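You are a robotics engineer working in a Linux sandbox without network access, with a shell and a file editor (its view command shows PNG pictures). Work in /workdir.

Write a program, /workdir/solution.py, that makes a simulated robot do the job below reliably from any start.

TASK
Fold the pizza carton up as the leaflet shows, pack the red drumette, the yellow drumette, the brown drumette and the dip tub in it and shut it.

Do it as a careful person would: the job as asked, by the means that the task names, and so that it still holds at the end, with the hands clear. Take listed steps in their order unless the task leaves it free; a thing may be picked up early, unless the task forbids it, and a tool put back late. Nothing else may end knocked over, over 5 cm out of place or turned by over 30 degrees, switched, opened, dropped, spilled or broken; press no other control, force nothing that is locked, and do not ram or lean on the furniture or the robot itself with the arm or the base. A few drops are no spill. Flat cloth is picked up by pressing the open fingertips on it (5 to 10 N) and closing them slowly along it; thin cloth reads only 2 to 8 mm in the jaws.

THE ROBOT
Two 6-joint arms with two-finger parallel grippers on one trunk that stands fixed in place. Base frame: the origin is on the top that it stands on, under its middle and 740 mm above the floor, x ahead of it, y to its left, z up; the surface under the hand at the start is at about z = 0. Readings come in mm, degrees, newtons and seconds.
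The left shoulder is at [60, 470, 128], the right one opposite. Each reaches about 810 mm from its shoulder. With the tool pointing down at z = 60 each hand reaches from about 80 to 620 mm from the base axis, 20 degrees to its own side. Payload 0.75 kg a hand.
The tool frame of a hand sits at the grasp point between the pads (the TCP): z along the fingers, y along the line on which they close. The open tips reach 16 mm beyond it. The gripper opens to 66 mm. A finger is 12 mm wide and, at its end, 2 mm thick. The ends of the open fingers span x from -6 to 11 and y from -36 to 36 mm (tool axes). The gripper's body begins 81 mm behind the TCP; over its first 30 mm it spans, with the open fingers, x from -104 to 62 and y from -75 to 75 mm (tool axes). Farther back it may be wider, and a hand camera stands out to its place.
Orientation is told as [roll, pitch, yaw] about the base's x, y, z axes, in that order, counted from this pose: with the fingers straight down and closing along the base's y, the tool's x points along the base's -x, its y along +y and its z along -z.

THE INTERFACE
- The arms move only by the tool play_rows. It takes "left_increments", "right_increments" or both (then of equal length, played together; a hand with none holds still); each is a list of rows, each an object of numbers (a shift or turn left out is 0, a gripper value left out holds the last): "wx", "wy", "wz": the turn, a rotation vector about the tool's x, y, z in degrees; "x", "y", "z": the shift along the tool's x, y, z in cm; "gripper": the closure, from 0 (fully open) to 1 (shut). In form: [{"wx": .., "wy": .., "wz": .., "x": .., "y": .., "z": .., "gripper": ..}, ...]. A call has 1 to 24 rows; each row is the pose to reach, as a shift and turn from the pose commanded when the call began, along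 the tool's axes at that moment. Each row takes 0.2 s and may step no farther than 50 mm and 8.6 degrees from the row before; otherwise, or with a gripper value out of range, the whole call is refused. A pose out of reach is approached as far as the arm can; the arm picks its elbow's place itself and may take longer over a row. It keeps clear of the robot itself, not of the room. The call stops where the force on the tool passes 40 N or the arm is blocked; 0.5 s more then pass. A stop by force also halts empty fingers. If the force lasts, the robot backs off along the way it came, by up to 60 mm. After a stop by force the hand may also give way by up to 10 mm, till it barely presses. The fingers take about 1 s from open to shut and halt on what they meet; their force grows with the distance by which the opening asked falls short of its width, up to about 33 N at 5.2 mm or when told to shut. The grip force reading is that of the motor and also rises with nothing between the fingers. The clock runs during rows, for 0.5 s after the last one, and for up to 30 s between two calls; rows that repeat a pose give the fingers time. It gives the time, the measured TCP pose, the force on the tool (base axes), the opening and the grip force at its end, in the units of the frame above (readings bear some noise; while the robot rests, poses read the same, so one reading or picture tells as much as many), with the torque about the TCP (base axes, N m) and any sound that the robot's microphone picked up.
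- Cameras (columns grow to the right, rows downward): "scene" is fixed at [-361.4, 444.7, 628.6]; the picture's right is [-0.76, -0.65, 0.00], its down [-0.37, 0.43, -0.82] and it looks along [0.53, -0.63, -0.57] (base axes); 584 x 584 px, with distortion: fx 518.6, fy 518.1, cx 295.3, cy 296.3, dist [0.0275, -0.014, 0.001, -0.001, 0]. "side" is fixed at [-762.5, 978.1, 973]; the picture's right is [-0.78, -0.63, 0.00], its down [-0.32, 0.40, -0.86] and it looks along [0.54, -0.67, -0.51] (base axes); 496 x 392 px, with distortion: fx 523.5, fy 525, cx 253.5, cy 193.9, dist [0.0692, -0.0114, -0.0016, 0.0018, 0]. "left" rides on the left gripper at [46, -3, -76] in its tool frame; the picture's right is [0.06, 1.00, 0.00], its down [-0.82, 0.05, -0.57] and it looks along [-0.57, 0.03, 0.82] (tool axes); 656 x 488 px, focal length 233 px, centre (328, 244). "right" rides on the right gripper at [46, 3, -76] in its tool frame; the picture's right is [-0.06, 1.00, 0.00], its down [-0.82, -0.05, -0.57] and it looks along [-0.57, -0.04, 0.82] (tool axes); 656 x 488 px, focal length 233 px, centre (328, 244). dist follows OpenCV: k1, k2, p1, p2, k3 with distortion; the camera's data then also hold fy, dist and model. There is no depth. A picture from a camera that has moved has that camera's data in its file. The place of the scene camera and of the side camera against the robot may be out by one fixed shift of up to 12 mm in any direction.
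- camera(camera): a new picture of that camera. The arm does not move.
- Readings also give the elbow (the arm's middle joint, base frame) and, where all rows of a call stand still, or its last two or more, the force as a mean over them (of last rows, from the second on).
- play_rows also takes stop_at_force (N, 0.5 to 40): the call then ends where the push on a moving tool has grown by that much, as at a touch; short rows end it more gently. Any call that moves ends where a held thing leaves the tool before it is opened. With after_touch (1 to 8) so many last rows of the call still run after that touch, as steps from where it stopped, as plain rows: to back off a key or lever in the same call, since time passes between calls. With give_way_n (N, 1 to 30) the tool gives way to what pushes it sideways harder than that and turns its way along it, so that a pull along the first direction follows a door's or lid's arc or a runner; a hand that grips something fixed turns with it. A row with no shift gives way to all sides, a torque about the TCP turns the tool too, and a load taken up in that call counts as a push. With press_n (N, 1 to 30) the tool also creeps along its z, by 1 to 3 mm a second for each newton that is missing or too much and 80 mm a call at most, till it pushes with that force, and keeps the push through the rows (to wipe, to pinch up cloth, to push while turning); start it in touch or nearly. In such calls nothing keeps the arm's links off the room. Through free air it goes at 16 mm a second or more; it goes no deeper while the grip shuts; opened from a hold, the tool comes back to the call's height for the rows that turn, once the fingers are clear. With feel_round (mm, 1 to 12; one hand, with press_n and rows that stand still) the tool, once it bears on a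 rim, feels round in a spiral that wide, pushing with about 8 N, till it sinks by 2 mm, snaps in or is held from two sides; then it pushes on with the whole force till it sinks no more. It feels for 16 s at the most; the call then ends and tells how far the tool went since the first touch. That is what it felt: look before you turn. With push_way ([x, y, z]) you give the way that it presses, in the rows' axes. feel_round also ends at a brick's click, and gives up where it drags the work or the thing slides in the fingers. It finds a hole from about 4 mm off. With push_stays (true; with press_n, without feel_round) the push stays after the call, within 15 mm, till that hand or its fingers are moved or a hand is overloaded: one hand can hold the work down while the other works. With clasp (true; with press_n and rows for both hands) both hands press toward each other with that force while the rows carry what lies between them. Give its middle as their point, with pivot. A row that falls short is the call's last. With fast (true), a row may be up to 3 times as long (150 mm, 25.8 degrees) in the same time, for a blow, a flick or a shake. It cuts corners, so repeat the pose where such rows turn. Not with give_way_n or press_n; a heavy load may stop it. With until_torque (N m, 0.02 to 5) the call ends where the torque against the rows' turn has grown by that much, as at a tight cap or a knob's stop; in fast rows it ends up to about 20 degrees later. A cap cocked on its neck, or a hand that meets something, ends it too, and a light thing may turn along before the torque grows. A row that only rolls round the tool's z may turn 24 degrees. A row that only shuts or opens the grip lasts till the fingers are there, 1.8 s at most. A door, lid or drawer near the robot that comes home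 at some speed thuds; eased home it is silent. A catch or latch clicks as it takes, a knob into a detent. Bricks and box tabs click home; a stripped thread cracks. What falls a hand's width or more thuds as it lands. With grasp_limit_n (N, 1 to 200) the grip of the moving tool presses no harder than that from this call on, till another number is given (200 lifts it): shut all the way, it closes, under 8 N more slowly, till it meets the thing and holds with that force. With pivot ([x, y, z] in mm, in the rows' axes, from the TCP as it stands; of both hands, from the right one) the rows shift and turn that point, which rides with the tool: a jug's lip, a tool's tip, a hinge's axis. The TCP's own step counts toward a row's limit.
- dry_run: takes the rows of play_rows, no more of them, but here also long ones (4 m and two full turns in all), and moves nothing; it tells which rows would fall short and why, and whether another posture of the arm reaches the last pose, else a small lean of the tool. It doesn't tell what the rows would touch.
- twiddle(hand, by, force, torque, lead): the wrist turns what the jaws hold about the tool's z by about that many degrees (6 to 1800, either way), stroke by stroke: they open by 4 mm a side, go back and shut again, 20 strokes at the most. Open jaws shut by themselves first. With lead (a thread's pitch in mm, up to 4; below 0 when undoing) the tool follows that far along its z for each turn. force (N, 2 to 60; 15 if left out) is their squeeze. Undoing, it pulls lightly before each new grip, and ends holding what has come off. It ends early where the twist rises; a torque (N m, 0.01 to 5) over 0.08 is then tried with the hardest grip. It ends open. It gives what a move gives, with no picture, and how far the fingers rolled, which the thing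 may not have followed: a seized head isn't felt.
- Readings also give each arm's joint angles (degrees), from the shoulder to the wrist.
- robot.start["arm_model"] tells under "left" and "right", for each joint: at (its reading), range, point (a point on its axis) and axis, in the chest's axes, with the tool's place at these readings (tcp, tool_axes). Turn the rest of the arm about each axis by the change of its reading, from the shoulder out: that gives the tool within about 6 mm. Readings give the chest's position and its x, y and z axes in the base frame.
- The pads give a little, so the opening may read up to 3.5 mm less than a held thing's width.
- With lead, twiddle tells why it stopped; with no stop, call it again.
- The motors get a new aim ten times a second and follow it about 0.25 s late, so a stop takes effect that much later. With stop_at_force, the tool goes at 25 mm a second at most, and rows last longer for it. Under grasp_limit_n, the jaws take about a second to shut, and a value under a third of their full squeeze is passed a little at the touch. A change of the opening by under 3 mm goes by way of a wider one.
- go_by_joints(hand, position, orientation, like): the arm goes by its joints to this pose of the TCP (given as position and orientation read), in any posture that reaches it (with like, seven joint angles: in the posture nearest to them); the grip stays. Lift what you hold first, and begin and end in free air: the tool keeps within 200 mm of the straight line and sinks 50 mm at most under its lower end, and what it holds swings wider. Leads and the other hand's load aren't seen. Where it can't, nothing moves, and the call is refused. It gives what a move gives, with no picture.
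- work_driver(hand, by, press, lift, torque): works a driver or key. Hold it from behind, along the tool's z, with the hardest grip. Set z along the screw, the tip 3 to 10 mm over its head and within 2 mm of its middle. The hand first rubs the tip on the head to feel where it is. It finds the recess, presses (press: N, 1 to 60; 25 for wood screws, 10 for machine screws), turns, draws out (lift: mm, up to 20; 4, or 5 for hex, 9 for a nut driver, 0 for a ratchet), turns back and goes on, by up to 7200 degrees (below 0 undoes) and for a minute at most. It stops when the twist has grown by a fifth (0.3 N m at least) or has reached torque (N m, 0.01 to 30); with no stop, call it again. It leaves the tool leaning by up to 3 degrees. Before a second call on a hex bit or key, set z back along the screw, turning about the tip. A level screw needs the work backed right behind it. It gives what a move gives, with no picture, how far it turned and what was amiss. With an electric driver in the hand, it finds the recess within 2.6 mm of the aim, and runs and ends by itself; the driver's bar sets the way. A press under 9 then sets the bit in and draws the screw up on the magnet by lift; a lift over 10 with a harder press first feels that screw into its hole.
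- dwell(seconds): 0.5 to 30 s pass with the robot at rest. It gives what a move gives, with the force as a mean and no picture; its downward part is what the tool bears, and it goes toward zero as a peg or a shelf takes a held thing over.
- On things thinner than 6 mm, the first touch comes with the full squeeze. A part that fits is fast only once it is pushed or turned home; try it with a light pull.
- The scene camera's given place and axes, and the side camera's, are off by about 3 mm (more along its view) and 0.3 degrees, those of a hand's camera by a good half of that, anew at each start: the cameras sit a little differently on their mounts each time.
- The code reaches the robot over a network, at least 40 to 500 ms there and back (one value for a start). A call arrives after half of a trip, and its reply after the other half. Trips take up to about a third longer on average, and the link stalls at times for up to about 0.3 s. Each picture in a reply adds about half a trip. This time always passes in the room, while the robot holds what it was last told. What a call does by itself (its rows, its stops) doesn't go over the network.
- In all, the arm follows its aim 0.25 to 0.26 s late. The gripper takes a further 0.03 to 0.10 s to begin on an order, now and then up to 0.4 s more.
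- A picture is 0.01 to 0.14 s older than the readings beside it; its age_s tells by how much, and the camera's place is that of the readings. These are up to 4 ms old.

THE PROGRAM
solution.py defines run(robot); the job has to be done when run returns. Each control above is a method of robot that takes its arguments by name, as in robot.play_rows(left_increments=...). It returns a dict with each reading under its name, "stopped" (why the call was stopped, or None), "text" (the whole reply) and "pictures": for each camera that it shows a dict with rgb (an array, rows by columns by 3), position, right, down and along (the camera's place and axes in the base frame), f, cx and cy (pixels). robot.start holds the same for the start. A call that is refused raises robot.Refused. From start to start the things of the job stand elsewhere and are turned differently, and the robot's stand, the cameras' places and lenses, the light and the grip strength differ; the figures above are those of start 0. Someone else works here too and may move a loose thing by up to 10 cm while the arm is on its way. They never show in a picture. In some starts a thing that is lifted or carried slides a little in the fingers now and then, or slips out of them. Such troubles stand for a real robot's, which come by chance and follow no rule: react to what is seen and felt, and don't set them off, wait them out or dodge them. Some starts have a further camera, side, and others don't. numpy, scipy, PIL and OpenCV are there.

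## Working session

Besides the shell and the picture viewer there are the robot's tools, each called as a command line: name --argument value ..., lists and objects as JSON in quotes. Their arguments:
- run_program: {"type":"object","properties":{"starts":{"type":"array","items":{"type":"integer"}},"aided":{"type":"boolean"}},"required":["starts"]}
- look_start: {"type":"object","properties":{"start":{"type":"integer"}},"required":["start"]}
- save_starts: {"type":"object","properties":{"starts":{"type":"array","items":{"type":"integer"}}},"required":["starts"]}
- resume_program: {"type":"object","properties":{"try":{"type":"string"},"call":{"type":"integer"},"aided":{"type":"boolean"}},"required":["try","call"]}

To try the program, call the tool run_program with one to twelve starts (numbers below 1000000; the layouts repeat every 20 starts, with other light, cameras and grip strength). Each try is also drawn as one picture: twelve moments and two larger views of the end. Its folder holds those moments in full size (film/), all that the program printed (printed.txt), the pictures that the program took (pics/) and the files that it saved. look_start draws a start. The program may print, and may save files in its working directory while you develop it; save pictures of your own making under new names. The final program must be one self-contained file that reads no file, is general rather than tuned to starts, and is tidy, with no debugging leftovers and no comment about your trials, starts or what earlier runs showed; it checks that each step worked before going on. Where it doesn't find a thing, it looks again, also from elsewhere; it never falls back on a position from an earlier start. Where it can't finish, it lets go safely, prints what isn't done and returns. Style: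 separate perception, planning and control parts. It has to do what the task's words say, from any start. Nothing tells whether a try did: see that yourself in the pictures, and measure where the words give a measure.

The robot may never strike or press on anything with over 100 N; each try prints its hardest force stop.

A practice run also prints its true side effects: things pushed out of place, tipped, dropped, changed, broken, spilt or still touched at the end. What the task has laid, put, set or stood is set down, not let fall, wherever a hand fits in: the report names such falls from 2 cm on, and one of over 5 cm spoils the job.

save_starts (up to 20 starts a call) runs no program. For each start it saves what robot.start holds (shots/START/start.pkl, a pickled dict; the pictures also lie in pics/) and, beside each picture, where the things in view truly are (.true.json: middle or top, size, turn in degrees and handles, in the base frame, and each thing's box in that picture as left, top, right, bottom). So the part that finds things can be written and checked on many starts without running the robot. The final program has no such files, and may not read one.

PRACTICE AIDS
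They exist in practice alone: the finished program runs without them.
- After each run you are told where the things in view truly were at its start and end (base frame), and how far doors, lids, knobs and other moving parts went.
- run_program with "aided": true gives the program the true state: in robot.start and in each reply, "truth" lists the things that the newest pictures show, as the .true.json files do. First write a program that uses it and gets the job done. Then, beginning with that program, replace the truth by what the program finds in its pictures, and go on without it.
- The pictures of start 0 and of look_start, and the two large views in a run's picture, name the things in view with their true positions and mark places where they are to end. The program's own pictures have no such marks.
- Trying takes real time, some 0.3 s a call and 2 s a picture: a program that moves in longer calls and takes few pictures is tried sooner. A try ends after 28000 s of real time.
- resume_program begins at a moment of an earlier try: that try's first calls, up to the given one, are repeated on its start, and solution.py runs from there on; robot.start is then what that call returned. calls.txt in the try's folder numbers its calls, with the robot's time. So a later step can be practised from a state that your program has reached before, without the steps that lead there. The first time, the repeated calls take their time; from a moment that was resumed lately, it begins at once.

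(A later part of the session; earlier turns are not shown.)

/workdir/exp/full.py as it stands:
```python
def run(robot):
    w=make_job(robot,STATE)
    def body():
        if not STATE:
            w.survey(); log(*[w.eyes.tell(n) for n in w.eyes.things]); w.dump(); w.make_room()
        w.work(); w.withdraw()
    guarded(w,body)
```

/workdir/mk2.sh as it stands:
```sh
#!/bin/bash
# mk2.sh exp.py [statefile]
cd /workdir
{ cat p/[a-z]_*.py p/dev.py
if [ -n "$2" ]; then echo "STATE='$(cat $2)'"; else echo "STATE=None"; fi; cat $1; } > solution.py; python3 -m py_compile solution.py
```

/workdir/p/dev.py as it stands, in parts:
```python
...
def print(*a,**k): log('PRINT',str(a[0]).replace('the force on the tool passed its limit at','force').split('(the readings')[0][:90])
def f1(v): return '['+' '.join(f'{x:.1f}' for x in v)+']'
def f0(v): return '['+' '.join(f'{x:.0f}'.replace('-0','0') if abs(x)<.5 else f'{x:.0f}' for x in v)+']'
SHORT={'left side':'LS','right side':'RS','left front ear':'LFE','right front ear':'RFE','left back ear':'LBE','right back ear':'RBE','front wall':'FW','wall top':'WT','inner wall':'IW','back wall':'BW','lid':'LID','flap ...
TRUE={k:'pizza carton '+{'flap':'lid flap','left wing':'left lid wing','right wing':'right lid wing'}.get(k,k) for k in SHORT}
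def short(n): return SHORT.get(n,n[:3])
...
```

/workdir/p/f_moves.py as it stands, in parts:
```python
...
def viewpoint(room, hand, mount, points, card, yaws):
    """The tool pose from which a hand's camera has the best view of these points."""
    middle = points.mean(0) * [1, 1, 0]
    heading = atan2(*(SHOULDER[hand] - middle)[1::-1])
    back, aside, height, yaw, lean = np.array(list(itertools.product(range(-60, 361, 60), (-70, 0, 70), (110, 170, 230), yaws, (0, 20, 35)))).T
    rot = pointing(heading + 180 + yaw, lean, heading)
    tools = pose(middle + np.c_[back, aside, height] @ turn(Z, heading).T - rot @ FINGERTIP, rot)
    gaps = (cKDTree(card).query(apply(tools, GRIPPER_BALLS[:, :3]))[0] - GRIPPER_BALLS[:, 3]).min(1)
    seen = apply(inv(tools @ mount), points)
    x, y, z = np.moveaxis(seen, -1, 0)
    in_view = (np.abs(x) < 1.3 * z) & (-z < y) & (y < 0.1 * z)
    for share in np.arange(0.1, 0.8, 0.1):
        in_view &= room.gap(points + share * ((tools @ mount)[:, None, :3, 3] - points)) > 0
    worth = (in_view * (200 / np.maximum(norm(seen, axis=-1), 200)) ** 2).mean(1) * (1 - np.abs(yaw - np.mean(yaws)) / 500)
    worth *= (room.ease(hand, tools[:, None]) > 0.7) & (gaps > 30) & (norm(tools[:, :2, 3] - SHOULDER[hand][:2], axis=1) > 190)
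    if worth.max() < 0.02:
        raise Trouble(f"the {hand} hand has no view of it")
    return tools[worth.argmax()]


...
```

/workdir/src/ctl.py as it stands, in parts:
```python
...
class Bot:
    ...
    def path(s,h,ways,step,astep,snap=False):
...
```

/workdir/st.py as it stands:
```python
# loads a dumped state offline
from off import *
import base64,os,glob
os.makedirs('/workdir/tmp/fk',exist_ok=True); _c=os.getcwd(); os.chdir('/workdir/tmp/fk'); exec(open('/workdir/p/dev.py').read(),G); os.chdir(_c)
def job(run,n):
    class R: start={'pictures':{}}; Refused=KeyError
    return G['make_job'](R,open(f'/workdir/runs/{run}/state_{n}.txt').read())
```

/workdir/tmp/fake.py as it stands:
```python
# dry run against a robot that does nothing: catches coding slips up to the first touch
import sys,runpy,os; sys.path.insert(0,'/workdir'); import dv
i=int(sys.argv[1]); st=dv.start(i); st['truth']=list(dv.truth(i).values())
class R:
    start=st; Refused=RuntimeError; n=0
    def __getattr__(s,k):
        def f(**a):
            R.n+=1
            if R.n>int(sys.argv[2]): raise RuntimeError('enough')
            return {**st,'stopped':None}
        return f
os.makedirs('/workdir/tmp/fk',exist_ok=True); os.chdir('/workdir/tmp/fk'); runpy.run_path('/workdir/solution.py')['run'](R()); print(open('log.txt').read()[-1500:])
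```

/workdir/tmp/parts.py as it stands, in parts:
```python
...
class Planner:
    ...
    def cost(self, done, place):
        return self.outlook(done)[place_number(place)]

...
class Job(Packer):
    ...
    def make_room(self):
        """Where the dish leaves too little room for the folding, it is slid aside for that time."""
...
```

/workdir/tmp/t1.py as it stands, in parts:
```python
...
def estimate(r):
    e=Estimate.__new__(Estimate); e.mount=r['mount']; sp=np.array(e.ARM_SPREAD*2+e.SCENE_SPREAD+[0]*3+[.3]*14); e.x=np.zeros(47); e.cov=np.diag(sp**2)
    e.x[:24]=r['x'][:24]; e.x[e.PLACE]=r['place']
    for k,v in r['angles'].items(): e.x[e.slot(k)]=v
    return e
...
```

```bash
cd /workdir && sed -i 's/SHOULDER\[hand\]\[:2\], axis=1) > 190)/SHOULDER[hand][:2], axis=1) > 215)/' p/f_moves.py && ./mk2.sh exp/full.py && OMP_NUM_THREADS=1 python3 tmp/fake.py 4 25 | tail -3; free -m; cat > tmp/mem.py <<'E'
import sys,resource; sys.path.insert(0,'/workdir')
from st import *
import time
w=job('086_start46',19); t0=time.time()
w.keep_tub_clear=lambda:None; w.move_dish=lambda g:None
w.make_room(); w.planner.cost([],w.estimate.place); print(resource.getrusage(resource.RUSAGE_SELF).ru_maxrss/1024,time.time()-t0)
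E
python3 tmp/mem.py; grep -n "setNumThreads\|OMP_NUM" p/*.py
```

```text
ang; ! 7 {'left': {'at': [52.45, 21.26, 0.0, 57.45, 0.09, 102.07, 52.37], 'rang; ! 8 {'left': {'at': [52.45, 21.26, 0.0, 57.45, 0.09, 102.07, 52.37], 'rang; ! 9 {'left': {'at': [52.45, 21.26, 0.0, 57.45, 0.09, 102.07, 52.37], 'rang; ! 10 {'left': {'at': [52.45, 21.26, 0.0, 57.45, 0.09, 102.07, 52.37], 'rang; ! 11 {'left': {'at': [52.45, 21.26, 0.0, 57.45, 0.09, 102.07, 52.37], 'rang; ! 12 {'left': {'at': [52.45, 21.26, 0.0, 57.45, 0.09, 102.07, 52.37], 'rang; ! 13 {'left': {'at': [52.45, 21.26, 0.0, 57.45, 0.09, 102.07, 52.37], 'rang; ! 14 {'left': {'at': [52.45, 21.26, 0.0, 57.45, 0.09, 102.07, 52.37], 'rang; ! 15 {'left': {'at': [52.45, 21.26, 0.0, 57.45, 0.09, 102.07, 52.37], 'rang; ! 16 {'left': {'at': [52.45, 21.26, 0.0, 57.45, 0.09, 102.07, 52.37], 'rang; ! 17 {'left': {'at': [52.45, 21.26, 0.0, 57.45, 0.09, 102.07, 52.37], 'rang; ! 18 {'left': {'at': [52.45, 21.26, 0.0, 57.45, 0.09, 102.07, 52.37], 'rang; ! 19 {'left': {'at': [52.45, 21.26, 0.0, 57.45, 0.09, 102.07, 52.37], 'rang; ! 20 {'left': {'at': [52.45, 21.26, 0.0, 57.45, 0.09, 102.07, 52.37], 'rang; ! 21 {'left': {'at': [52.45, 21.26, 0.0, 57.45, 0.09, 102.07, 52.37], 'rang; ! 22 {'left': {'at': [52.45, 21.26, 0.0, 57.45, 0.09, 102.07, 52.37], 'rang; ! 23 {'left': {'at': [52.45, 21.26, 0.0, 57.45, 0.09, 102.07, 52.37], 'rang; ! 24 {'left': {'at': [52.45, 21.26, 0.0, 57.45, 0.09, 102.07, 52.37], 'rang; ! 25 {'left': {'at': [52.45, 21.26, 0.0, 57.45, 0.09, 102.07, 52.37], 'rang; END enough; done [] 25 15s cpu 18; 
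               total        used        free      shared  buff/cache   available
Mem:            3987         397        3497          13         318        3589
Swap:              0           0           0
279.23828125 117.74726438522339
```

run_program --starts '[61,63,64,66,68,71,72,75,78,79]' --aided true

```text
start 61: the program ran to its end; ended at 200 s after 91 calls; force stops 0; side effects: none; picture: runs/092_start61/film.png
truly, at the start (base frame, mm): pizza carton middle [56.0, -229.0, 2.0], turned -162.0 degrees; red drumette middle [343.0, 180.0, 18.0], turned 24.0 degrees; pizza carton inside top [57.0, -231.0, 3.0], turned -162.0 degrees; yellow drumette middle [372.0, 125.0, 19.0], turned -154.0 degrees; brown drumette middle [401.0, 71.0, 18.0], turned 32.0 degrees; dip tub middle [139.0, 93.0, 17.0], turned -139.0 degrees; oblong dish middle [372.0, 126.0, 6.0], turned 28.0 degrees; leaflet middle [477.0, -301.0, 133.0], turned -79.0 degrees; pizza carton left side middle [166.0, -193.0, 2.0], turned to 0.0 degrees (shut 90.0, open 0.0); pizza carton left back ear middle [200.0, -298.0, 2.0], turned to 0.0 degrees (shut 90.0, open 0.0); pizza carton left front ear middle [131.0, -86.0, 2.0], turned to -0.0 degrees (shut 90.0, open 0.0); pizza carton left lid wing middle [224.0, -405.0, 2.0], turned to 0.0 degrees (shut 90.0, open 0.0); pizza carton back wall middle [90.0, -334.0, 2.0], turned to -0.0 degrees (shut 90.0, open 0.0); pizza carton front wall middle [22.0, -124.0, 2.0], turned to -0.0 degrees (shut 90.0, open 0.0); pizza carton wall top middle [14.0, -98.0, 2.0], turned to -0.0 degrees (shut 90.0, open 0.0); pizza carton inner wall middle [5.0, -72.0, 2.0], turned to 0.0 degrees (shut 90.0, open 0.0)
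truly, at the end (base frame, mm): pizza carton middle [6.0, -260.0, 2.0], turned -160.0 degrees; red drumette middle [343.0, 180.0, 18.0], turned 24.0 degrees; pizza carton inside top [6.0, -262.0, 3.0], turned -160.0 degrees; yellow drumette middle [372.0, 125.0, 19.0], turned -154.0 degrees; brown drumette middle [401.0, 71.0, 18.0], turned 32.0 degrees; dip tub middle [72.0, 242.0, 17.0], turned -141.0 degrees; pizza carton left side middle [99.0, -225.0, 24.0], turned to 69.6 degrees (shut 90.0, open 0.0); pizza carton left front ear middle [60.0, -120.0, 24.0], turned to -0.0 degrees (shut 90.0, open 0.0); pizza carton left back ear middle [138.0, -328.0, 24.0], turned to -0.2 degrees (shut 90.0, open 0.0); pizza carton front wall middle [-33.0, -156.0, 2.0], turned to 0.1 degrees (shut 90.0, open 0.0); pizza carton wall top middle [-42.0, -130.0, 2.0], turned to 0.0 degrees (shut 90.0, open 0.0); pizza carton back wall middle [44.0, -364.0, 2.0], turned to -0.2 degrees (shut 90.0, open 0.0); pizza carton inner wall middle [-52.0, -105.0, 2.0], turned to 0.0 degrees (shut 90.0, open 0.0); pizza carton right side middle [-103.0, -300.0, 2.0], turned to 1.2 degrees (shut 90.0, open 0.0); pizza carton right front ear middle [-142.0, -195.0, 2.0], turned to -0.1 degrees (shut 90.0, open 0.0); pizza carton left lid wing middle [181.0, -429.0, 2.0], turned to 0.2 degrees (shut 90.0, open 0.0)
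truly, parts that move: pizza carton left side turns from 90 (shut) to 0 (open) degrees: 0 at the start, 0 to 132 on the way, 69.6 at the end; pizza carton left back ear turns from 90 (shut) to 0 (open) degrees: 0 at the start, -0.2 to 0 on the way, -0.2 at the end; pizza carton left front ear turns from 90 (shut) to 0 (open) degrees: -0 at the start, -0 to -0 on the way, -0 at the end; pizza carton left lid wing turns from 90 (shut) to 0 (open) degrees: 0 at the start, 0 to 0.2 on the way, 0.2 at the end; pizza carton back wall turns from 90 (shut) to 0 (open) degrees: -0 at the start, -0.3 to 0.1 on the way, -0.2 at the end; pizza carton front wall turns from 90 (shut) to 0 (open) degrees: -0 at the start, -0 to 0.2 on the way, 0.1 at the end; pizza carton wall top turns from 90 (shut) to 0 (open) degrees: -0 at the start, -0 to -0 on the way, 0 at the end; pizza carton inner wall turns from 90 (shut) to 0 (open) degrees: 0 at the start, 0 to 0 on the way, 0 at the end

start 63: the program ran to its end; ended at 133 s after 36 calls; force stops 0; side effects: none; picture: runs/092_start63/film.png
truly, at the start (base frame, mm): pizza carton middle [135.0, -239.0, 2.0], turned 179.0 degrees; red drumette middle [171.0, 93.0, 18.0], turned 101.0 degrees; pizza carton inside top [135.0, -241.0, 3.0], turned 179.0 degrees; yellow drumette middle [231.0, 108.0, 19.0], turned -77.0 degrees; brown drumette middle [290.0, 124.0, 18.0], turned 109.0 degrees; dip tub middle [333.0, -114.0, 17.0], turned -118.0 degrees; oblong dish middle [231.0, 108.0, 6.0], turned 105.0 degrees; pizza carton left side middle [251.0, -240.0, 2.0], turned to 0.0 degrees (shut 90.0, open 0.0); pizza carton left back ear middle [249.0, -351.0, 2.0], turned to 0.0 degrees (shut 90.0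, open 0.0); pizza carton left front ear middle [252.0, -128.0, 2.0], turned to -0.0 degrees (shut 90.0, open 0.0); leaflet middle [551.0, -169.0, 133.0], turned -110.0 degrees; pizza carton inner wall middle [137.0, -74.0, 2.0], turned to 0.0 degrees (shut 90.0, open 0.0); pizza carton back wall middle [134.0, -350.0, 2.0], turned to -0.0 degrees (shut 90.0, open 0.0); pizza carton left lid wing middle [238.0, -460.0, 2.0], turned to 0.0 degrees (shut 90.0, open 0.0); pizza carton wall top middle [136.0, -101.0, 2.0], turned to -0.0 degrees (shut 90.0, open 0.0); pizza carton front wall middle [136.0, -129.0, 2.0], turned to -0.0 degrees (shut 90.0, open 0.0)
truly, at the end (base frame, mm): pizza carton middle [135.0, -239.0, 2.0], turned 179.0 degrees; red drumette middle [171.0, 93.0, 18.0], turned 101.0 degrees; pizza carton inside top [135.0, -241.0, 3.0], turned 179.0 degrees; yellow drumette middle [231.0, 108.0, 19.0], turned -77.0 degrees; brown drumette middle [290.0, 124.0, 18.0], turned 109.0 degrees; dip tub middle [500.0, -481.0, 17.0], turned 32.0 degrees; pizza carton left lid wing middle [238.0, -460.0, 2.0], turned to 0.0 degrees (shut 90.0, open 0.0); pizza carton left back ear middle [249.0, -351.0, 2.0], turned to 0.0 degrees (shut 90.0, open 0.0); leaflet middle [551.0, -169.0, 133.0], turned -110.0 degrees; oblong dish middle [231.0, 108.0, 6.0], turned 105.0 degrees; pizza carton left side middle [251.0, -240.0, 2.0], turned to 0.0 degrees (shut 90.0, open 0.0); pizza carton lid middle [133.0, -456.0, 2.0], turned to 0.0 degrees (shut 90.0, open 0.0); pizza carton lid flap middle [132.0, -557.0, 2.0], turned to 0.0 degrees (shut 90.0, open 0.0); pizza carton back wall middle [134.0, -350.0, 2.0], turned to -0.0 degrees (shut 90.0, open 0.0); pizza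 carton left front ear middle [252.0, -128.0, 2.0], turned to -0.0 degrees (shut 90.0, open 0.0)
truly, parts that move: pizza carton left side turns from 90 (shut) to 0 (open) degrees: 0 at the start, 0 to 0 on the way, 0 at the end; pizza carton left back ear turns from 90 (shut) to 0 (open) degrees: 0 at the start, 0 to 0 on the way, 0 at the end; pizza carton left front ear turns from 90 (shut) to 0 (open) degrees: -0 at the start, -0 to -0 on the way, -0 at the end; pizza carton inner wall turns from 90 (shut) to 0 (open) degrees: 0 at the start, 0 to 0 on the way, 0 at the end; pizza carton back wall turns from 90 (shut) to 0 (open) degrees: -0 at the start, -0 to -0 on the way, -0 at the end; pizza carton left lid wing turns from 90 (shut) to 0 (open) degrees: 0 at the start, 0 to 0 on the way, 0 at the end; pizza carton wall top turns from 90 (shut) to 0 (open) degrees: -0 at the start, -0 to -0 on the way, -0 at the end; pizza carton front wall turns from 90 (shut) to 0 (open) degrees: -0 at the start, -0 to -0 on the way, -0 at the end

start 64: the program ran to its end; ended at 327 s after 139 calls; force stops 0; side effects: none; picture: runs/092_start64/film.png
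truly, at the start (base frame, mm): pizza carton middle [124.0, -210.0, 2.0], turned 151.0 degrees; red drumette middle [113.0, 234.0, 18.0], turned -21.0 degrees; pizza carton inside top [123.0, -212.0, 3.0], turned 151.0 degrees; yellow drumette middle [95.0, 175.0, 19.0], turned 161.0 degrees; brown drumette middle [78.0, 116.0, 18.0], turned -13.0 degrees; dip tub middle [271.0, 67.0, 17.0], turned 92.0 degrees; leaflet middle [491.0, -135.0, 133.0], turned -103.0 degrees; pizza carton left front ear middle [280.0, -168.0, 2.0], turned to -0.0 degrees (shut 90.0, open 0.0); pizza carton left side middle [226.0, -266.0, 2.0], turned to 0.0 degrees (shut 90.0, open 0.0); pizza carton front wall middle [178.0, -113.0, 2.0], turned to -0.0 degrees (shut 90.0, open 0.0); pizza carton wall top middle [191.0, -89.0, 2.0], turned to -0.0 degrees (shut 90.0, open 0.0); pizza carton inner wall middle [204.0, -66.0, 2.0], turned to 0.0 degrees (shut 90.0, open 0.0); oblong dish middle [95.0, 175.0, 6.0], turned -17.0 degrees; pizza carton left back ear middle [172.0, -363.0, 2.0], turned to 0.0 degrees (shut 90.0, open 0.0); pizza carton right front ear middle [77.0, -56.0, 2.0], turned to -0.0 degrees (shut 90.0, open 0.0); pizza carton back wall middle [71.0, -307.0, 2.0], turned to -0.0 degrees (shut 90.0, open 0.0)
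truly, at the end (base frame, mm): pizza carton middle [125.0, -221.0, 2.0], turned 154.0 degrees; red drumette middle [113.0, 234.0, 18.0], turned -21.0 degrees; pizza carton inside top [125.0, -223.0, 3.0], turned 154.0 degrees; yellow drumette middle [95.0, 175.0, 19.0], turned 161.0 degrees; brown drumette middle [78.0, 116.0, 18.0], turned -13.0 degrees; dip tub middle [348.0, 202.0, 17.0], turned 92.0 degrees; pizza carton left side middle [215.0, -265.0, 24.0], turned to 69.7 degrees (shut 90.0, open 0.0); pizza carton left front ear middle [264.0, -164.0, 24.0], turned to -0.2 degrees (shut 90.0, open 0.0); pizza carton left back ear middle [167.0, -364.0, 24.0], turned to -0.6 degrees (shut 90.0, open 0.0); pizza carton front wall middle [174.0, -122.0, 2.0], turned to 0.5 degrees (shut 90.0, open 0.0); pizza carton wall top middle [186.0, -97.0, 2.0], turned to -0.0 degrees (shut 90.0, open 0.0); pizza carton back wall middle [77.0, -321.0, 2.0], turned to -0.2 degrees (shut 90.0, open 0.0); pizza carton inner wall middle [197.0, -73.0, 2.0], turned to -0.0 degrees (shut 90.0, open 0.0); pizza carton right side middle [35.0, -177.0, 24.0], turned to 69.5 degrees (shut 90.0, open 0.0); pizza carton right front ear middle [85.0, -76.0, 24.0], turned to -0.1 degrees (shut 90.0, open 0.0); pizza carton right back ear middle [-13.0, -276.0, 24.0], turned to -0.7 degrees (shut 90.0, open 0.0)
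truly, parts that move: pizza carton left front ear turns from 90 (shut) to 0 (open) degrees: -0 at the start, -0.2 to 0.6 on the way, -0.2 at the end; pizza carton left side turns from 90 (shut) to 0 (open) degrees: 0 at the start, 0 to 131.9 on the way, 69.7 at the end; pizza carton front wall turns from 90 (shut) to 0 (open) degrees: -0 at the start, -0 to 0.5 on the way, 0.5 at the end; pizza carton wall top turns from 90 (shut) to 0 (open) degrees: -0 at the start, -0 to -0 on the way, -0 at the end; pizza carton inner wall turns from 90 (shut) to 0 (open) degrees: 0 at the start, 0 to 0 on the way, -0 at the end; pizza carton left back ear turns from 90 (shut) to 0 (open) degrees: 0 at the start, -0.6 to 0.3 on the way, -0.6 at the end; pizza carton right front ear turns from 90 (shut) to 0 (open) degrees: -0 at the start, -0.1 to -0 on the way, -0.1 at the end; pizza carton back wall turns from 90 (shut) to 0 (open) degrees: -0 at the start, -0.2 to 0.9 on the way, -0.2 at the end

start 66: the program ran to its end; ended at 510 s after 200 calls; force stops 0; side effects: wb dip on the floor; wb dish was pushed out of place; picture: runs/092_start66/film.png
truly, at the start (base frame, mm): pizza carton middle [9.0, -194.0, 2.0], turned 164.0 degrees; red drumette middle [102.0, 170.0, 18.0], turned 95.0 degrees; pizza carton inside top [8.0, -195.0, 3.0], turned 164.0 degrees; yellow drumette middle [164.0, 179.0, 19.0], turned -83.0 degrees; brown drumette middle [224.0, 189.0, 18.0], turned 103.0 degrees; dip tub middle [301.0, 50.0, 17.0], turned 42.0 degrees; pizza carton left front ear middle [150.0, -117.0, 2.0], turned to -0.0 degrees (shut 90.0, open 0.0); leaflet middle [371.0, -299.0, 133.0], turned -77.0 degrees; pizza carton inner wall middle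 [53.0, -35.0, 2.0], turned to -0.0 degrees (shut 90.0, open 0.0); oblong dish middle [163.0, 180.0, 6.0], turned 99.0 degrees; pizza carton wall top middle [46.0, -61.0, 2.0], turned to -0.0 degrees (shut 90.0, open 0.0); pizza carton front wall middle [39.0, -87.0, 2.0], turned to -0.0 degrees (shut 90.0, open 0.0); pizza carton left side middle [120.0, -225.0, 2.0], turned to 0.0 degrees (shut 90.0, open 0.0); pizza carton left back ear middle [90.0, -331.0, 2.0], turned to 0.0 degrees (shut 90.0, open 0.0); pizza carton right front ear middle [-72.0, -54.0, 2.0], turned to -0.0 degrees (shut 90.0, open 0.0)
truly, at the end (base frame, mm): pizza carton middle [9.0, -194.0, 2.0], turned 164.0 degrees; red drumette middle [281.0, 444.0, 18.0], turned 89.0 degrees; pizza carton inside top [8.0, -195.0, 3.0], turned 164.0 degrees; yellow drumette middle [355.0, 455.0, 19.0], turned -86.0 degrees; brown drumette middle [404.0, 450.0, 18.0], turned 96.0 degrees; dip tub middle [256.0, -1047.0, -723.0], turned -41.0 degrees; oblong dish middle [343.0, 448.0, 6.0], turned 92.0 degrees; pizza carton left lid wing middle [51.0, -433.0, 2.0], turned to 0.0 degrees (shut 90.0, open 0.0); leaflet middle [371.0, -299.0, 133.0], turned -77.0 degrees
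truly, parts that move: pizza carton left front ear turns from 90 (shut) to 0 (open) degrees: -0 at the start, -0 to -0 on the way, -0 at the end; pizza carton inner wall turns from 90 (shut) to 0 (open) degrees: -0 at the start, -0 to -0 on the way, -0 at the end; pizza carton wall top turns from 90 (shut) to 0 (open) degrees: -0 at the start, -0 to -0 on the way, -0 at the end; pizza carton front wall turns from 90 (shut) to 0 (open) degrees: -0 at the start, -0 to -0 on the way, -0 at the end; pizza carton left side turns from 90 (shut) to 0 (open) degrees: 0 at the start, 0 to 0 on the way, 0 at the end; pizza carton left back ear turns from 90 (shut) to 0 (open) degrees: 0 at the start, 0 to 0 on the way, 0 at the end; pizza carton right front ear turns from 90 (shut) to 0 (open) degrees: -0 at the start, -0 to -0 on the way, -0 at the end; pizza carton back wall turns from 90 (shut) to 0 (open) degrees: -0 at the start, -0 to -0 on the way, -0 at the end

start 68: the program ran to its end; ended at 194 s after 83 calls; force stops 0; side effects: wb dish was pushed out of place; picture: runs/092_start68/film.png
truly, at the start (base frame, mm): pizza carton middle [41.0, -270.0, 2.0], turned 177.0 degrees; red drumette middle [153.0, 149.0, 18.0], turned 3.0 degrees; pizza carton inside top [41.0, -272.0, 3.0], turned 177.0 degrees; yellow drumette middle [160.0, 87.0, 19.0], turned -175.0 degrees; brown drumette middle [168.0, 26.0, 18.0], turned 11.0 degrees; dip tub middle [332.0, 21.0, 17.0], turned -18.0 degrees; leaflet middle [424.0, -346.0, 133.0], turned -91.0 degrees; pizza carton left back ear middle [150.0, -386.0, 2.0], turned to 0.0 degrees (shut 90.0, open 0.0); pizza carton left lid wing middle [134.0, -495.0, 2.0], turned to 0.0 degrees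 (shut 90.0, open 0.0); pizza carton left side middle [156.0, -276.0, 2.0], turned to 0.0 degrees (shut 90.0, open 0.0); pizza carton back wall middle [35.0, -381.0, 2.0], turned to -0.0 degrees (shut 90.0, open 0.0); pizza carton lid middle [29.0, -486.0, 2.0], turned to 0.0 degrees (shut 90.0, open 0.0); pizza carton left front ear middle [162.0, -164.0, 2.0], turned to -0.0 degrees (shut 90.0, open 0.0); pizza carton lid flap middle [24.0, -587.0, 2.0], turned to 0.0 degrees (shut 90.0, open 0.0)
truly, at the end (base frame, mm): pizza carton middle [41.0, -270.0, 2.0], turned 177.0 degrees; red drumette middle [326.0, 657.0, 18.0], turned -4.0 degrees; pizza carton inside top [41.0, -272.0, 3.0], turned 177.0 degrees; yellow drumette middle [329.0, 579.0, 19.0], turned -176.0 degrees; brown drumette middle [336.0, 518.0, 18.0], turned 10.0 degrees; dip tub middle [548.0, 505.0, 17.0], turned -8.0 degrees; oblong dish middle [329.0, 582.0, 6.0], turned 6.0 degrees; pizza carton left lid wing middle [134.0, -495.0, 2.0], turned to 0.0 degrees (shut 90.0, open 0.0); pizza carton lid flap middle [24.0, -587.0, 2.0], turned to 0.0 degrees (shut 90.0, open 0.0); pizza carton lid middle [29.0, -486.0, 2.0], turned to 0.0 degrees (shut 90.0, open 0.0); pizza carton left back ear middle [150.0, -386.0, 2.0], turned to 0.0 degrees (shut 90.0, open 0.0); leaflet middle [424.0, -346.0, 133.0], turned -91.0 degrees
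truly, parts that move: pizza carton left back ear turns from 90 (shut) to 0 (open) degrees: 0 at the start, 0 to 0 on the way, 0 at the end; pizza carton left lid wing turns from 90 (shut) to 0 (open) degrees: 0 at the start, 0 to 0 on the way, 0 at the end; pizza carton left side turns from 90 (shut) to 0 (open) degrees: 0 at the start, 0 to 0 on the way, 0 at the end; pizza carton back wall turns from 90 (shut) to 0 (open) degrees: -0 at the start, -0 to -0 on the way, -0 at the end; pizza carton lid turns from 90 (shut) to 0 (open) degrees: 0 at the start, 0 to 0 on the way, 0 at the end; pizza carton left front ear turns from 90 (shut) to 0 (open) degrees: -0 at the start, -0 to -0 on the way, -0 at the end; pizza carton lid flap turns from 90 (shut) to 0 (open) degrees: 0 at the start, 0 to 0 on the way, 0 at the end; pizza carton right lid wing turns from 90 (shut) to 0 (open) degrees: 0 at the start, 0 to 0 on the way, 0 at the end

start 71: the program ran to its end; ended at 216 s after 79 calls; force stops 0; side effects: none; picture: runs/092_start71/film.png
truly, at the start (base frame, mm): pizza carton middle [43.0, -172.0, 2.0], turned 177.0 degrees; red drumette middle [285.0, 24.0, 18.0], turned 121.0 degrees; pizza carton inside top [43.0, -174.0, 3.0], turned 177.0 degrees; yellow drumette middle [336.0, 59.0, 19.0], turned -57.0 degrees; brown drumette middle [385.0, 95.0, 18.0], turned 129.0 degrees; dip tub middle [275.0, -108.0, 17.0], turned -31.0 degrees; oblong dish middle [335.0, 59.0, 6.0], turned 125.0 degrees; leaflet middle [508.0, -286.0, 133.0], turned -84.0 degrees; pizza carton left front ear middle [165.0, -66.0, 2.0], turned to -0.0 degrees (shut 90.0, open 0.0); pizza carton left back ear middle [153.0, -289.0, 2.0], turned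 to 0.0 degrees (shut 90.0, open 0.0); pizza carton left lid wing middle [137.0, -397.0, 2.0], turned to 0.0 degrees (shut 90.0, open 0.0); pizza carton left side middle [159.0, -179.0, 2.0], turned to 0.0 degrees (shut 90.0, open 0.0); pizza carton inner wall middle [52.0, -7.0, 2.0], turned to 0.0 degrees (shut 90.0, open 0.0); pizza carton wall top middle [51.0, -34.0, 2.0], turned to -0.0 degrees (shut 90.0, open 0.0); pizza carton front wall middle [49.0, -62.0, 2.0], turned to -0.0 degrees (shut 90.0, open 0.0); pizza carton lid middle [32.0, -388.0, 2.0], turned to 0.0 degrees (shut 90.0, open 0.0)
truly, at the end (base frame, mm): pizza carton middle [4.0, -176.0, 2.0], turned 178.0 degrees; red drumette middle [285.0, 24.0, 18.0], turned 121.0 degrees; pizza carton inside top [4.0, -178.0, 3.0], turned 178.0 degrees; yellow drumette middle [336.0, 59.0, 19.0], turned -57.0 degrees; brown drumette middle [385.0, 95.0, 18.0], turned 129.0 degrees; dip tub middle [201.0, 147.0, 17.0], turned -121.0 degrees; pizza carton left side middle [105.0, -179.0, 24.0], turned to 68.3 degrees (shut 90.0, open 0.0); pizza carton left back ear middle [102.0, -289.0, 24.0], turned to 0.1 degrees (shut 90.0, open 0.0); pizza carton left front ear middle [108.0, -66.0, 24.0], turned to -0.0 degrees (shut 90.0, open 0.0); pizza carton back wall middle [1.0, -287.0, 2.0], turned to -0.3 degrees (shut 90.0, open 0.0); pizza carton front wall middle [7.0, -65.0, 2.0], turned to 0.4 degrees (shut 90.0, open 0.0); pizza carton wall top middle [8.0, -38.0, 2.0], turned to -0.1 degrees (shut 90.0, open 0.0); pizza carton left lid wing middle [104.0, -398.0, 2.0], turned to 0.0 degrees (shut 90.0, open 0.0); pizza carton inner wall middle [9.0, -11.0, 2.0], turned to -0.0 degrees (shut 90.0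, open 0.0); pizza carton right side middle [-111.0, -173.0, 2.0], turned to 0.1 degrees (shut 90.0, open 0.0); pizza carton lid middle [-2.0, -392.0, 2.0], turned to 0.2 degrees (shut 90.0, open 0.0)
truly, parts that move: pizza carton left front ear turns from 90 (shut) to 0 (open) degrees: -0 at the start, -0 to -0 on the way, -0 at the end; pizza carton left back ear turns from 90 (shut) to 0 (open) degrees: 0 at the start, 0 to 0.1 on the way, 0.1 at the end; pizza carton left lid wing turns from 90 (shut) to 0 (open) degrees: 0 at the start, 0 to 0 on the way, 0 at the end; pizza carton left side turns from 90 (shut) to 0 (open) degrees: 0 at the start, 0 to 128.1 on the way, 68.3 at the end; pizza carton inner wall turns from 90 (shut) to 0 (open) degrees: 0 at the start, 0 to 0 on the way, -0 at the end; pizza carton wall top turns from 90 (shut) to 0 (open) degrees: -0 at the start, -0.1 to -0 on the way, -0.1 at the end; pizza carton front wall turns from 90 (shut) to 0 (open) degrees: -0 at the start, -0 to 0.4 on the way, 0.4 at the end; pizza carton lid turns from 90 (shut) to 0 (open) degrees: 0 at the start, -0.2 to 0.2 on the way, 0.2 at the end

start 72: the program ran to its end; ended at 131 s after 33 calls; force stops 0; side effects: none; picture: runs/092_start72/film.png
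truly, at the start (base frame, mm): pizza carton middle [93.0, -258.0, 2.0], turned 160.0 degrees; red drumette middle [281.0, 227.0, 18.0], turned -9.0 degrees; pizza carton inside top [92.0, -260.0, 3.0], turned 160.0 degrees; yellow drumette middle [276.0, 165.0, 19.0], turned 173.0 degrees; brown drumette middle [271.0, 104.0, 18.0], turned -1.0 degrees; dip tub middle [339.0, -183.0, 17.0], turned 67.0 degrees; oblong dish middle [276.0, 166.0, 6.0], turned -5.0 degrees; leaflet middle [505.0, -333.0, 133.0], turned -87.0 degrees; pizza carton left front ear middle [240.0, -192.0, 2.0], turned to -0.0 degrees (shut 90.0, open 0.0); pizza carton left side middle [202.0, -298.0, 2.0], turned to 0.0 degrees (shut 90.0, open 0.0); pizza carton inner wall middle [149.0, -103.0, 2.0], turned to 0.0 degrees (shut 90.0, open 0.0); pizza carton wall top middle [140.0, -128.0, 2.0], turned to -0.0 degrees (shut 90.0, open 0.0); pizza carton front wall middle [131.0, -154.0, 2.0], turned to -0.0 degrees (shut 90.0, open 0.0); pizza carton left back ear middle [164.0, -401.0, 2.0], turned to 0.0 degrees (shut 90.0, open 0.0); pizza carton back wall middle [55.0, -362.0, 2.0], turned to -0.0 degrees (shut 90.0, open 0.0); pizza carton right front ear middle [23.0, -113.0, 2.0], turned to -0.0 degrees (shut 90.0, open 0.0)
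truly, at the end (base frame, mm): pizza carton middle [93.0, -258.0, 2.0], turned 160.0 degrees; red drumette middle [281.0, 227.0, 18.0], turned -9.0 degrees; pizza carton inside top [92.0, -260.0, 3.0], turned 160.0 degrees; yellow drumette middle [276.0, 165.0, 19.0], turned 173.0 degrees; brown drumette middle [271.0, 104.0, 18.0], turned -1.0 degrees; dip tub middle [342.0, -556.0, 17.0], turned 67.0 degrees; pizza carton left back ear middle [164.0, -401.0, 2.0], turned to 0.0 degrees (shut 90.0, open 0.0); leaflet middle [505.0, -333.0, 133.0], turned -87.0 degrees; pizza carton left side middle [202.0, -298.0, 2.0], turned to 0.0 degrees (shut 90.0, open 0.0); oblong dish middle [276.0, 166.0, 6.0], turned -5.0 degrees; pizza carton lid middle [19.0, -461.0, 2.0], turned to 0.0 degrees (shut 90.0, open 0.0); pizza carton back wall middle [55.0, -362.0, 2.0], turned to -0.0 degrees (shut 90.0, open 0.0); pizza carton lid flap middle [-15.0, -556.0, 2.0], turned to 0.0 degrees (shut 90.0, open 0.0); pizza carton left front ear middle [240.0, -192.0, 2.0], turned to -0.0 degrees (shut 90.0, open 0.0)
truly, parts that move: pizza carton left front ear turns from 90 (shut) to 0 (open) degrees: -0 at the start, -0 to -0 on the way, -0 at the end; pizza carton left side turns from 90 (shut) to 0 (open) degrees: 0 at the start, 0 to 0 on the way, 0 at the end; pizza carton inner wall turns from 90 (shut) to 0 (open) degrees: 0 at the start, 0 to 0 on the way, 0 at the end; pizza carton wall top turns from 90 (shut) to 0 (open) degrees: -0 at the start, -0 to -0 on the way, -0 at the end; pizza carton front wall turns from 90 (shut) to 0 (open) degrees: -0 at the start, -0 to -0 on the way, -0 at the end; pizza carton left back ear turns from 90 (shut) to 0 (open) degrees: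 0 at the start, 0 to 0 on the way, 0 at the end; pizza carton back wall turns from 90 (shut) to 0 (open) degrees: -0 at the start, -0 to -0 on the way, -0 at the end; pizza carton right front ear turns from 90 (shut) to 0 (open) degrees: -0 at the start, -0 to -0 on the way, -0 at the end

start 75: the program ran to its end; ended at 108 s after 30 calls; force stops 0; side effects: none; picture: runs/092_start75/film.png
truly, at the start (base frame, mm): pizza carton middle [120.0, -146.0, 2.0], turned 179.0 degrees; red drumette middle [356.0, 182.0, 18.0], turned -121.0 degrees; pizza carton inside top [120.0, -148.0, 3.0], turned 179.0 degrees; yellow drumette middle [301.0, 210.0, 19.0], turned 61.0 degrees; brown drumette middle [246.0, 237.0, 18.0], turned -113.0 degrees; dip tub middle [334.0, -21.0, 17.0], turned 69.0 degrees; oblong dish middle [301.0, 210.0, 6.0], turned -117.0 degrees; pizza carton left front ear middle [237.0, -35.0, 2.0], turned to -0.0 degrees (shut 90.0, open 0.0); pizza carton left side middle [235.0, -148.0, 2.0], turned to 0.0 degrees (shut 90.0, open 0.0); leaflet middle [372.0, -322.0, 133.0], turned -90.0 degrees; pizza carton left back ear middle [233.0, -258.0, 2.0], turned to 0.0 degrees (shut 90.0, open 0.0); pizza carton front wall middle [122.0, -35.0, 2.0], turned to -0.0 degrees (shut 90.0, open 0.0); pizza carton wall top middle [122.0, -8.0, 2.0], turned to -0.0 degrees (shut 90.0, open 0.0); pizza carton inner wall middle [122.0, 19.0, 2.0], turned to 0.0 degrees (shut 90.0, open 0.0); pizza carton back wall middle [118.0, -257.0, 2.0], turned to -0.0 degrees (shut 90.0, open 0.0); pizza carton left lid wing middle [221.0, -367.0, 2.0], turned to 0.0 degrees (shut 90.0, open 0.0)
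truly, at the end (base frame, mm): pizza carton middle [120.0, -146.0, 2.0], turned 179.0 degrees; red drumette middle [356.0, 182.0, 18.0], turned -121.0 degrees; pizza carton inside top [120.0, -148.0, 3.0], turned 179.0 degrees; yellow drumette middle [301.0, 210.0, 19.0], turned 61.0 degrees; brown drumette middle [246.0, 237.0, 18.0], turned -113.0 degrees; dip tub middle [505.0, 48.0, 17.0], turned 130.0 degrees; oblong dish middle [301.0, 210.0, 6.0], turned -117.0 degrees; pizza carton left front ear middle [237.0, -35.0, 2.0], turned to -0.0 degrees (shut 90.0, open 0.0); pizza carton left side middle [235.0, -148.0, 2.0], turned to 0.0 degrees (shut 90.0, open 0.0); pizza carton lid flap middle [114.0, -463.0, 2.0], turned to 0.0 degrees (shut 90.0, open 0.0); pizza carton inner wall middle [122.0, 19.0, 2.0], turned to 0.0 degrees (shut 90.0, open 0.0); pizza carton wall top middle [122.0, -8.0, 2.0], turned to -0.0 degrees (shut 90.0, open 0.0); leaflet middle [372.0, -322.0, 133.0], turned -90.0 degrees; pizza carton front wall middle [122.0, -35.0, 2.0], turned to -0.0 degrees (shut 90.0, open 0.0); pizza carton left lid wing middle [221.0, -367.0, 2.0], turned to 0.0 degrees (shut 90.0, open 0.0); pizza carton left back ear middle [233.0, -258.0, 2.0], turned to 0.0 degrees (shut 90.0, open 0.0)
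truly, parts that move: pizza carton left front ear turns from 90 (shut) to 0 (open) degrees: -0 at the start, -0 to -0 on the way, -0 at the end; pizza carton left side turns from 90 (shut) to 0 (open) degrees: 0 at the start, 0 to 0 on the way, 0 at the end; pizza carton left back ear turns from 90 (shut) to 0 (open) degrees: 0 at the start, 0 to 0 on the way, 0 at the end; pizza carton front wall turns from 90 (shut) to 0 (open) degrees: -0 at the start, -0 to -0 on the way, -0 at the end; pizza carton wall top turns from 90 (shut) to 0 (open) degrees: -0 at the start, -0 to -0 on the way, -0 at the end; pizza carton inner wall turns from 90 (shut) to 0 (open) degrees: 0 at the start, 0 to 0 on the way, 0 at the end; pizza carton back wall turns from 90 (shut) to 0 (open) degrees: -0 at the start, -0 to -0 on the way, -0 at the end; pizza carton left lid wing turns from 90 (shut) to 0 (open) degrees: 0 at the start, 0 to 0 on the way, 0 at the end

start 78: the program ran to its end; ended at 65 s after 19 calls; force stops 0; side effects: none; picture: runs/092_start78/film.png
truly, at the start (base frame, mm): pizza carton middle [-1.0, -258.0, 2.0], turned 175.0 degrees; red drumette middle [356.0, 200.0, 18.0], turned -117.0 degrees; pizza carton inside top [-1.0, -260.0, 3.0], turned 175.0 degrees; yellow drumette middle [299.0, 224.0, 19.0], turned 65.0 degrees; brown drumette middle [242.0, 248.0, 18.0], turned -109.0 degrees; dip tub middle [375.0, -7.0, 17.0], turned 20.0 degrees; leaflet middle [332.0, -347.0, 133.0], turned -87.0 degrees; oblong dish middle [299.0, 224.0, 6.0], turned -113.0 degrees; pizza carton left front ear middle [125.0, -157.0, 2.0], turned to -0.0 degrees (shut 90.0, open 0.0); pizza carton left side middle [114.0, -269.0, 2.0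], turned to 0.0 degrees (shut 90.0, open 0.0); pizza carton left back ear middle [104.0, -379.0, 2.0], turned to 0.0 degrees (shut 90.0, open 0.0); pizza carton front wall middle [9.0, -148.0, 2.0], turned to -0.0 degrees (shut 90.0, open 0.0); pizza carton wall top middle [12.0, -121.0, 2.0], turned to -0.0 degrees (shut 90.0, open 0.0); pizza carton inner wall middle [15.0, -94.0, 2.0], turned to 0.0 degrees (shut 90.0, open 0.0)
truly, at the end (base frame, mm): pizza carton middle [-1.0, -258.0, 2.0], turned 175.0 degrees; red drumette middle [356.0, 200.0, 18.0], turned -117.0 degrees; pizza carton inside top [-1.0, -260.0, 3.0], turned 175.0 degrees; yellow drumette middle [299.0, 224.0, 19.0], turned 65.0 degrees; brown drumette middle [242.0, 248.0, 18.0], turned -109.0 degrees; dip tub middle [375.0, -7.0, 17.0], turned 20.0 degrees; oblong dish middle [299.0, 224.0, 6.0], turned -113.0 degrees; leaflet middle [332.0, -347.0, 133.0], turned -87.0 degrees; pizza carton lid flap middle [-31.0, -574.0, 2.0], turned to 0.0 degrees (shut 90.0, open 0.0); pizza carton left back ear middle [104.0, -379.0, 2.0], turned to 0.0 degrees (shut 90.0, open 0.0); pizza carton lid middle [-21.0, -474.0, 2.0], turned to 0.0 degrees (shut 90.0, open 0.0)
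truly, parts that move: pizza carton left front ear turns from 90 (shut) to 0 (open) degrees: -0 at the start, -0 to -0 on the way, -0 at the end; pizza carton left side turns from 90 (shut) to 0 (open) degrees: 0 at the start, 0 to 0 on the way, 0 at the end; pizza carton left back ear turns from 90 (shut) to 0 (open) degrees: 0 at the start, 0 to 0 on the way, 0 at the end; pizza carton front wall turns from 90 (shut) to 0 (open) degrees: -0 at the start, -0 to -0 on the way, -0 at the end; pizza carton wall top turns from 90 (shut) to 0 (open) degrees: -0 at the start, -0 to -0 on the way, -0 at the end; pizza carton inner wall turns from 90 (shut) to 0 (open) degrees: 0 at the start, 0 to 0 on the way, 0 at the end; pizza carton back wall turns from 90 (shut) to 0 (open) degrees: -0 at the start, -0 to -0 on the way, -0 at the end; pizza carton right side turns from 90 (shut) to 0 (open) degrees: 0 at the start, 0 to 0 on the way, 0 at the end

start 79: the program ran to its end; ended at 355 s after 131 calls; force stops 0; side effects: wb dish was pushed out of place; picture: runs/092_start79/film.png
truly, at the start (base frame, mm): pizza carton middle [110.0, -187.0, 2.0], turned 155.0 degrees; red drumette middle [52.0, 216.0, 18.0], turned 47.0 degrees; pizza carton inside top [110.0, -188.0, 3.0], turned 155.0 degrees; yellow drumette middle [100.0, 176.0, 19.0], turned -131.0 degrees; brown drumette middle [147.0, 138.0, 18.0], turned 55.0 degrees; dip tub middle [372.0, 60.0, 17.0], turned 156.0 degrees; leaflet middle [395.0, -232.0, 133.0], turned -91.0 degrees; pizza carton left front ear middle [262.0, -133.0, 2.0], turned to -0.0 degrees (shut 90.0, open 0.0); pizza carton inner wall middle [180.0, -37.0, 2.0], turned to 0.0 degrees (shut 90.0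, open 0.0); pizza carton wall top middle [168.0, -61.0, 2.0], turned to -0.0 degrees (shut 90.0, open 0.0); pizza carton front wall middle [157.0, -86.0, 2.0], turned to -0.0 degrees (shut 90.0, open 0.0); pizza carton left side middle [215.0, -235.0, 2.0], turned to 0.0 degrees (shut 90.0, open 0.0); oblong dish middle [99.0, 177.0, 6.0], turned 51.0 degrees; pizza carton right front ear middle [53.0, -36.0, 2.0], turned to -0.0 degrees (shut 90.0, open 0.0); pizza carton left back ear middle [169.0, -335.0, 2.0], turned to 0.0 degrees (shut 90.0, open 0.0); pizza carton right side middle [5.0, -138.0, 2.0], turned to 0.0 degrees (shut 90.0, open 0.0)
truly, at the end (base frame, mm): pizza carton middle [84.0, -178.0, 2.0], turned 158.0 degrees; red drumette middle [380.0, 584.0, 18.0], turned 50.0 degrees; pizza carton inside top [83.0, -180.0, 3.0], turned 158.0 degrees; yellow drumette middle [436.0, 544.0, 19.0], turned -113.0 degrees; brown drumette middle [480.0, 510.0, 18.0], turned 56.0 degrees; dip tub middle [547.0, 308.0, 17.0], turned 96.0 degrees; pizza carton left side middle [176.0, -216.0, 24.0], turned to 70.2 degrees (shut 90.0, open 0.0); pizza carton left front ear middle [219.0, -112.0, 24.0], turned to -0.2 degrees (shut 90.0, open 0.0); pizza carton left back ear middle [135.0, -318.0, 24.0], turned to -0.9 degrees (shut 90.0, open 0.0); pizza carton front wall middle [126.0, -76.0, 2.0], turned to 0.3 degrees (shut 90.0, open 0.0); pizza carton wall top middle [136.0, -51.0, 2.0], turned to -0.0 degrees (shut 90.0, open 0.0); pizza carton back wall middle [42.0, -281.0, 2.0], turned to -0.2 degrees (shut 90.0, open 0.0); pizza carton inner wall middle [146.0, -26.0, 2.0], turned to -0.0 degrees (shut 90.0, open 0.0); leaflet middle [395.0, -232.0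, 133.0], turned -91.0 degrees; pizza carton right side middle [-23.0, -135.0, 2.0], turned to 1.3 degrees (shut 90.0, open 0.0); pizza carton right front ear middle [20.0, -31.0, 2.0], turned to 0.6 degrees (shut 90.0, open 0.0)
truly, parts that move: pizza carton left front ear turns from 90 (shut) to 0 (open) degrees: -0 at the start, -0.2 to -0 on the way, -0.2 at the end; pizza carton inner wall turns from 90 (shut) to 0 (open) degrees: 0 at the start, 0 to 0 on the way, -0 at the end; pizza carton wall top turns from 90 (shut) to 0 (open) degrees: -0 at the start, -0 to -0 on the way, -0 at the end; pizza carton front wall turns from 90 (shut) to 0 (open) degrees: -0 at the start, -0 to 0.3 on the way, 0.3 at the end; pizza carton left side turns from 90 (shut) to 0 (open) degrees: 0 at the start, 0 to 131.2 on the way, 70.2 at the end; pizza carton right front ear turns from 90 (shut) to 0 (open) degrees: -0 at the start, -0 to 0.6 on the way, 0.6 at the end; pizza carton left back ear turns from 90 (shut) to 0 (open) degrees: 0 at the start, -0.9 to 0 on the way, -0.9 at the end; pizza carton right side turns from 90 (shut) to 0 (open) degrees: 0 at the start, 0 to 3.4 on the way, 1.3 at the end
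```

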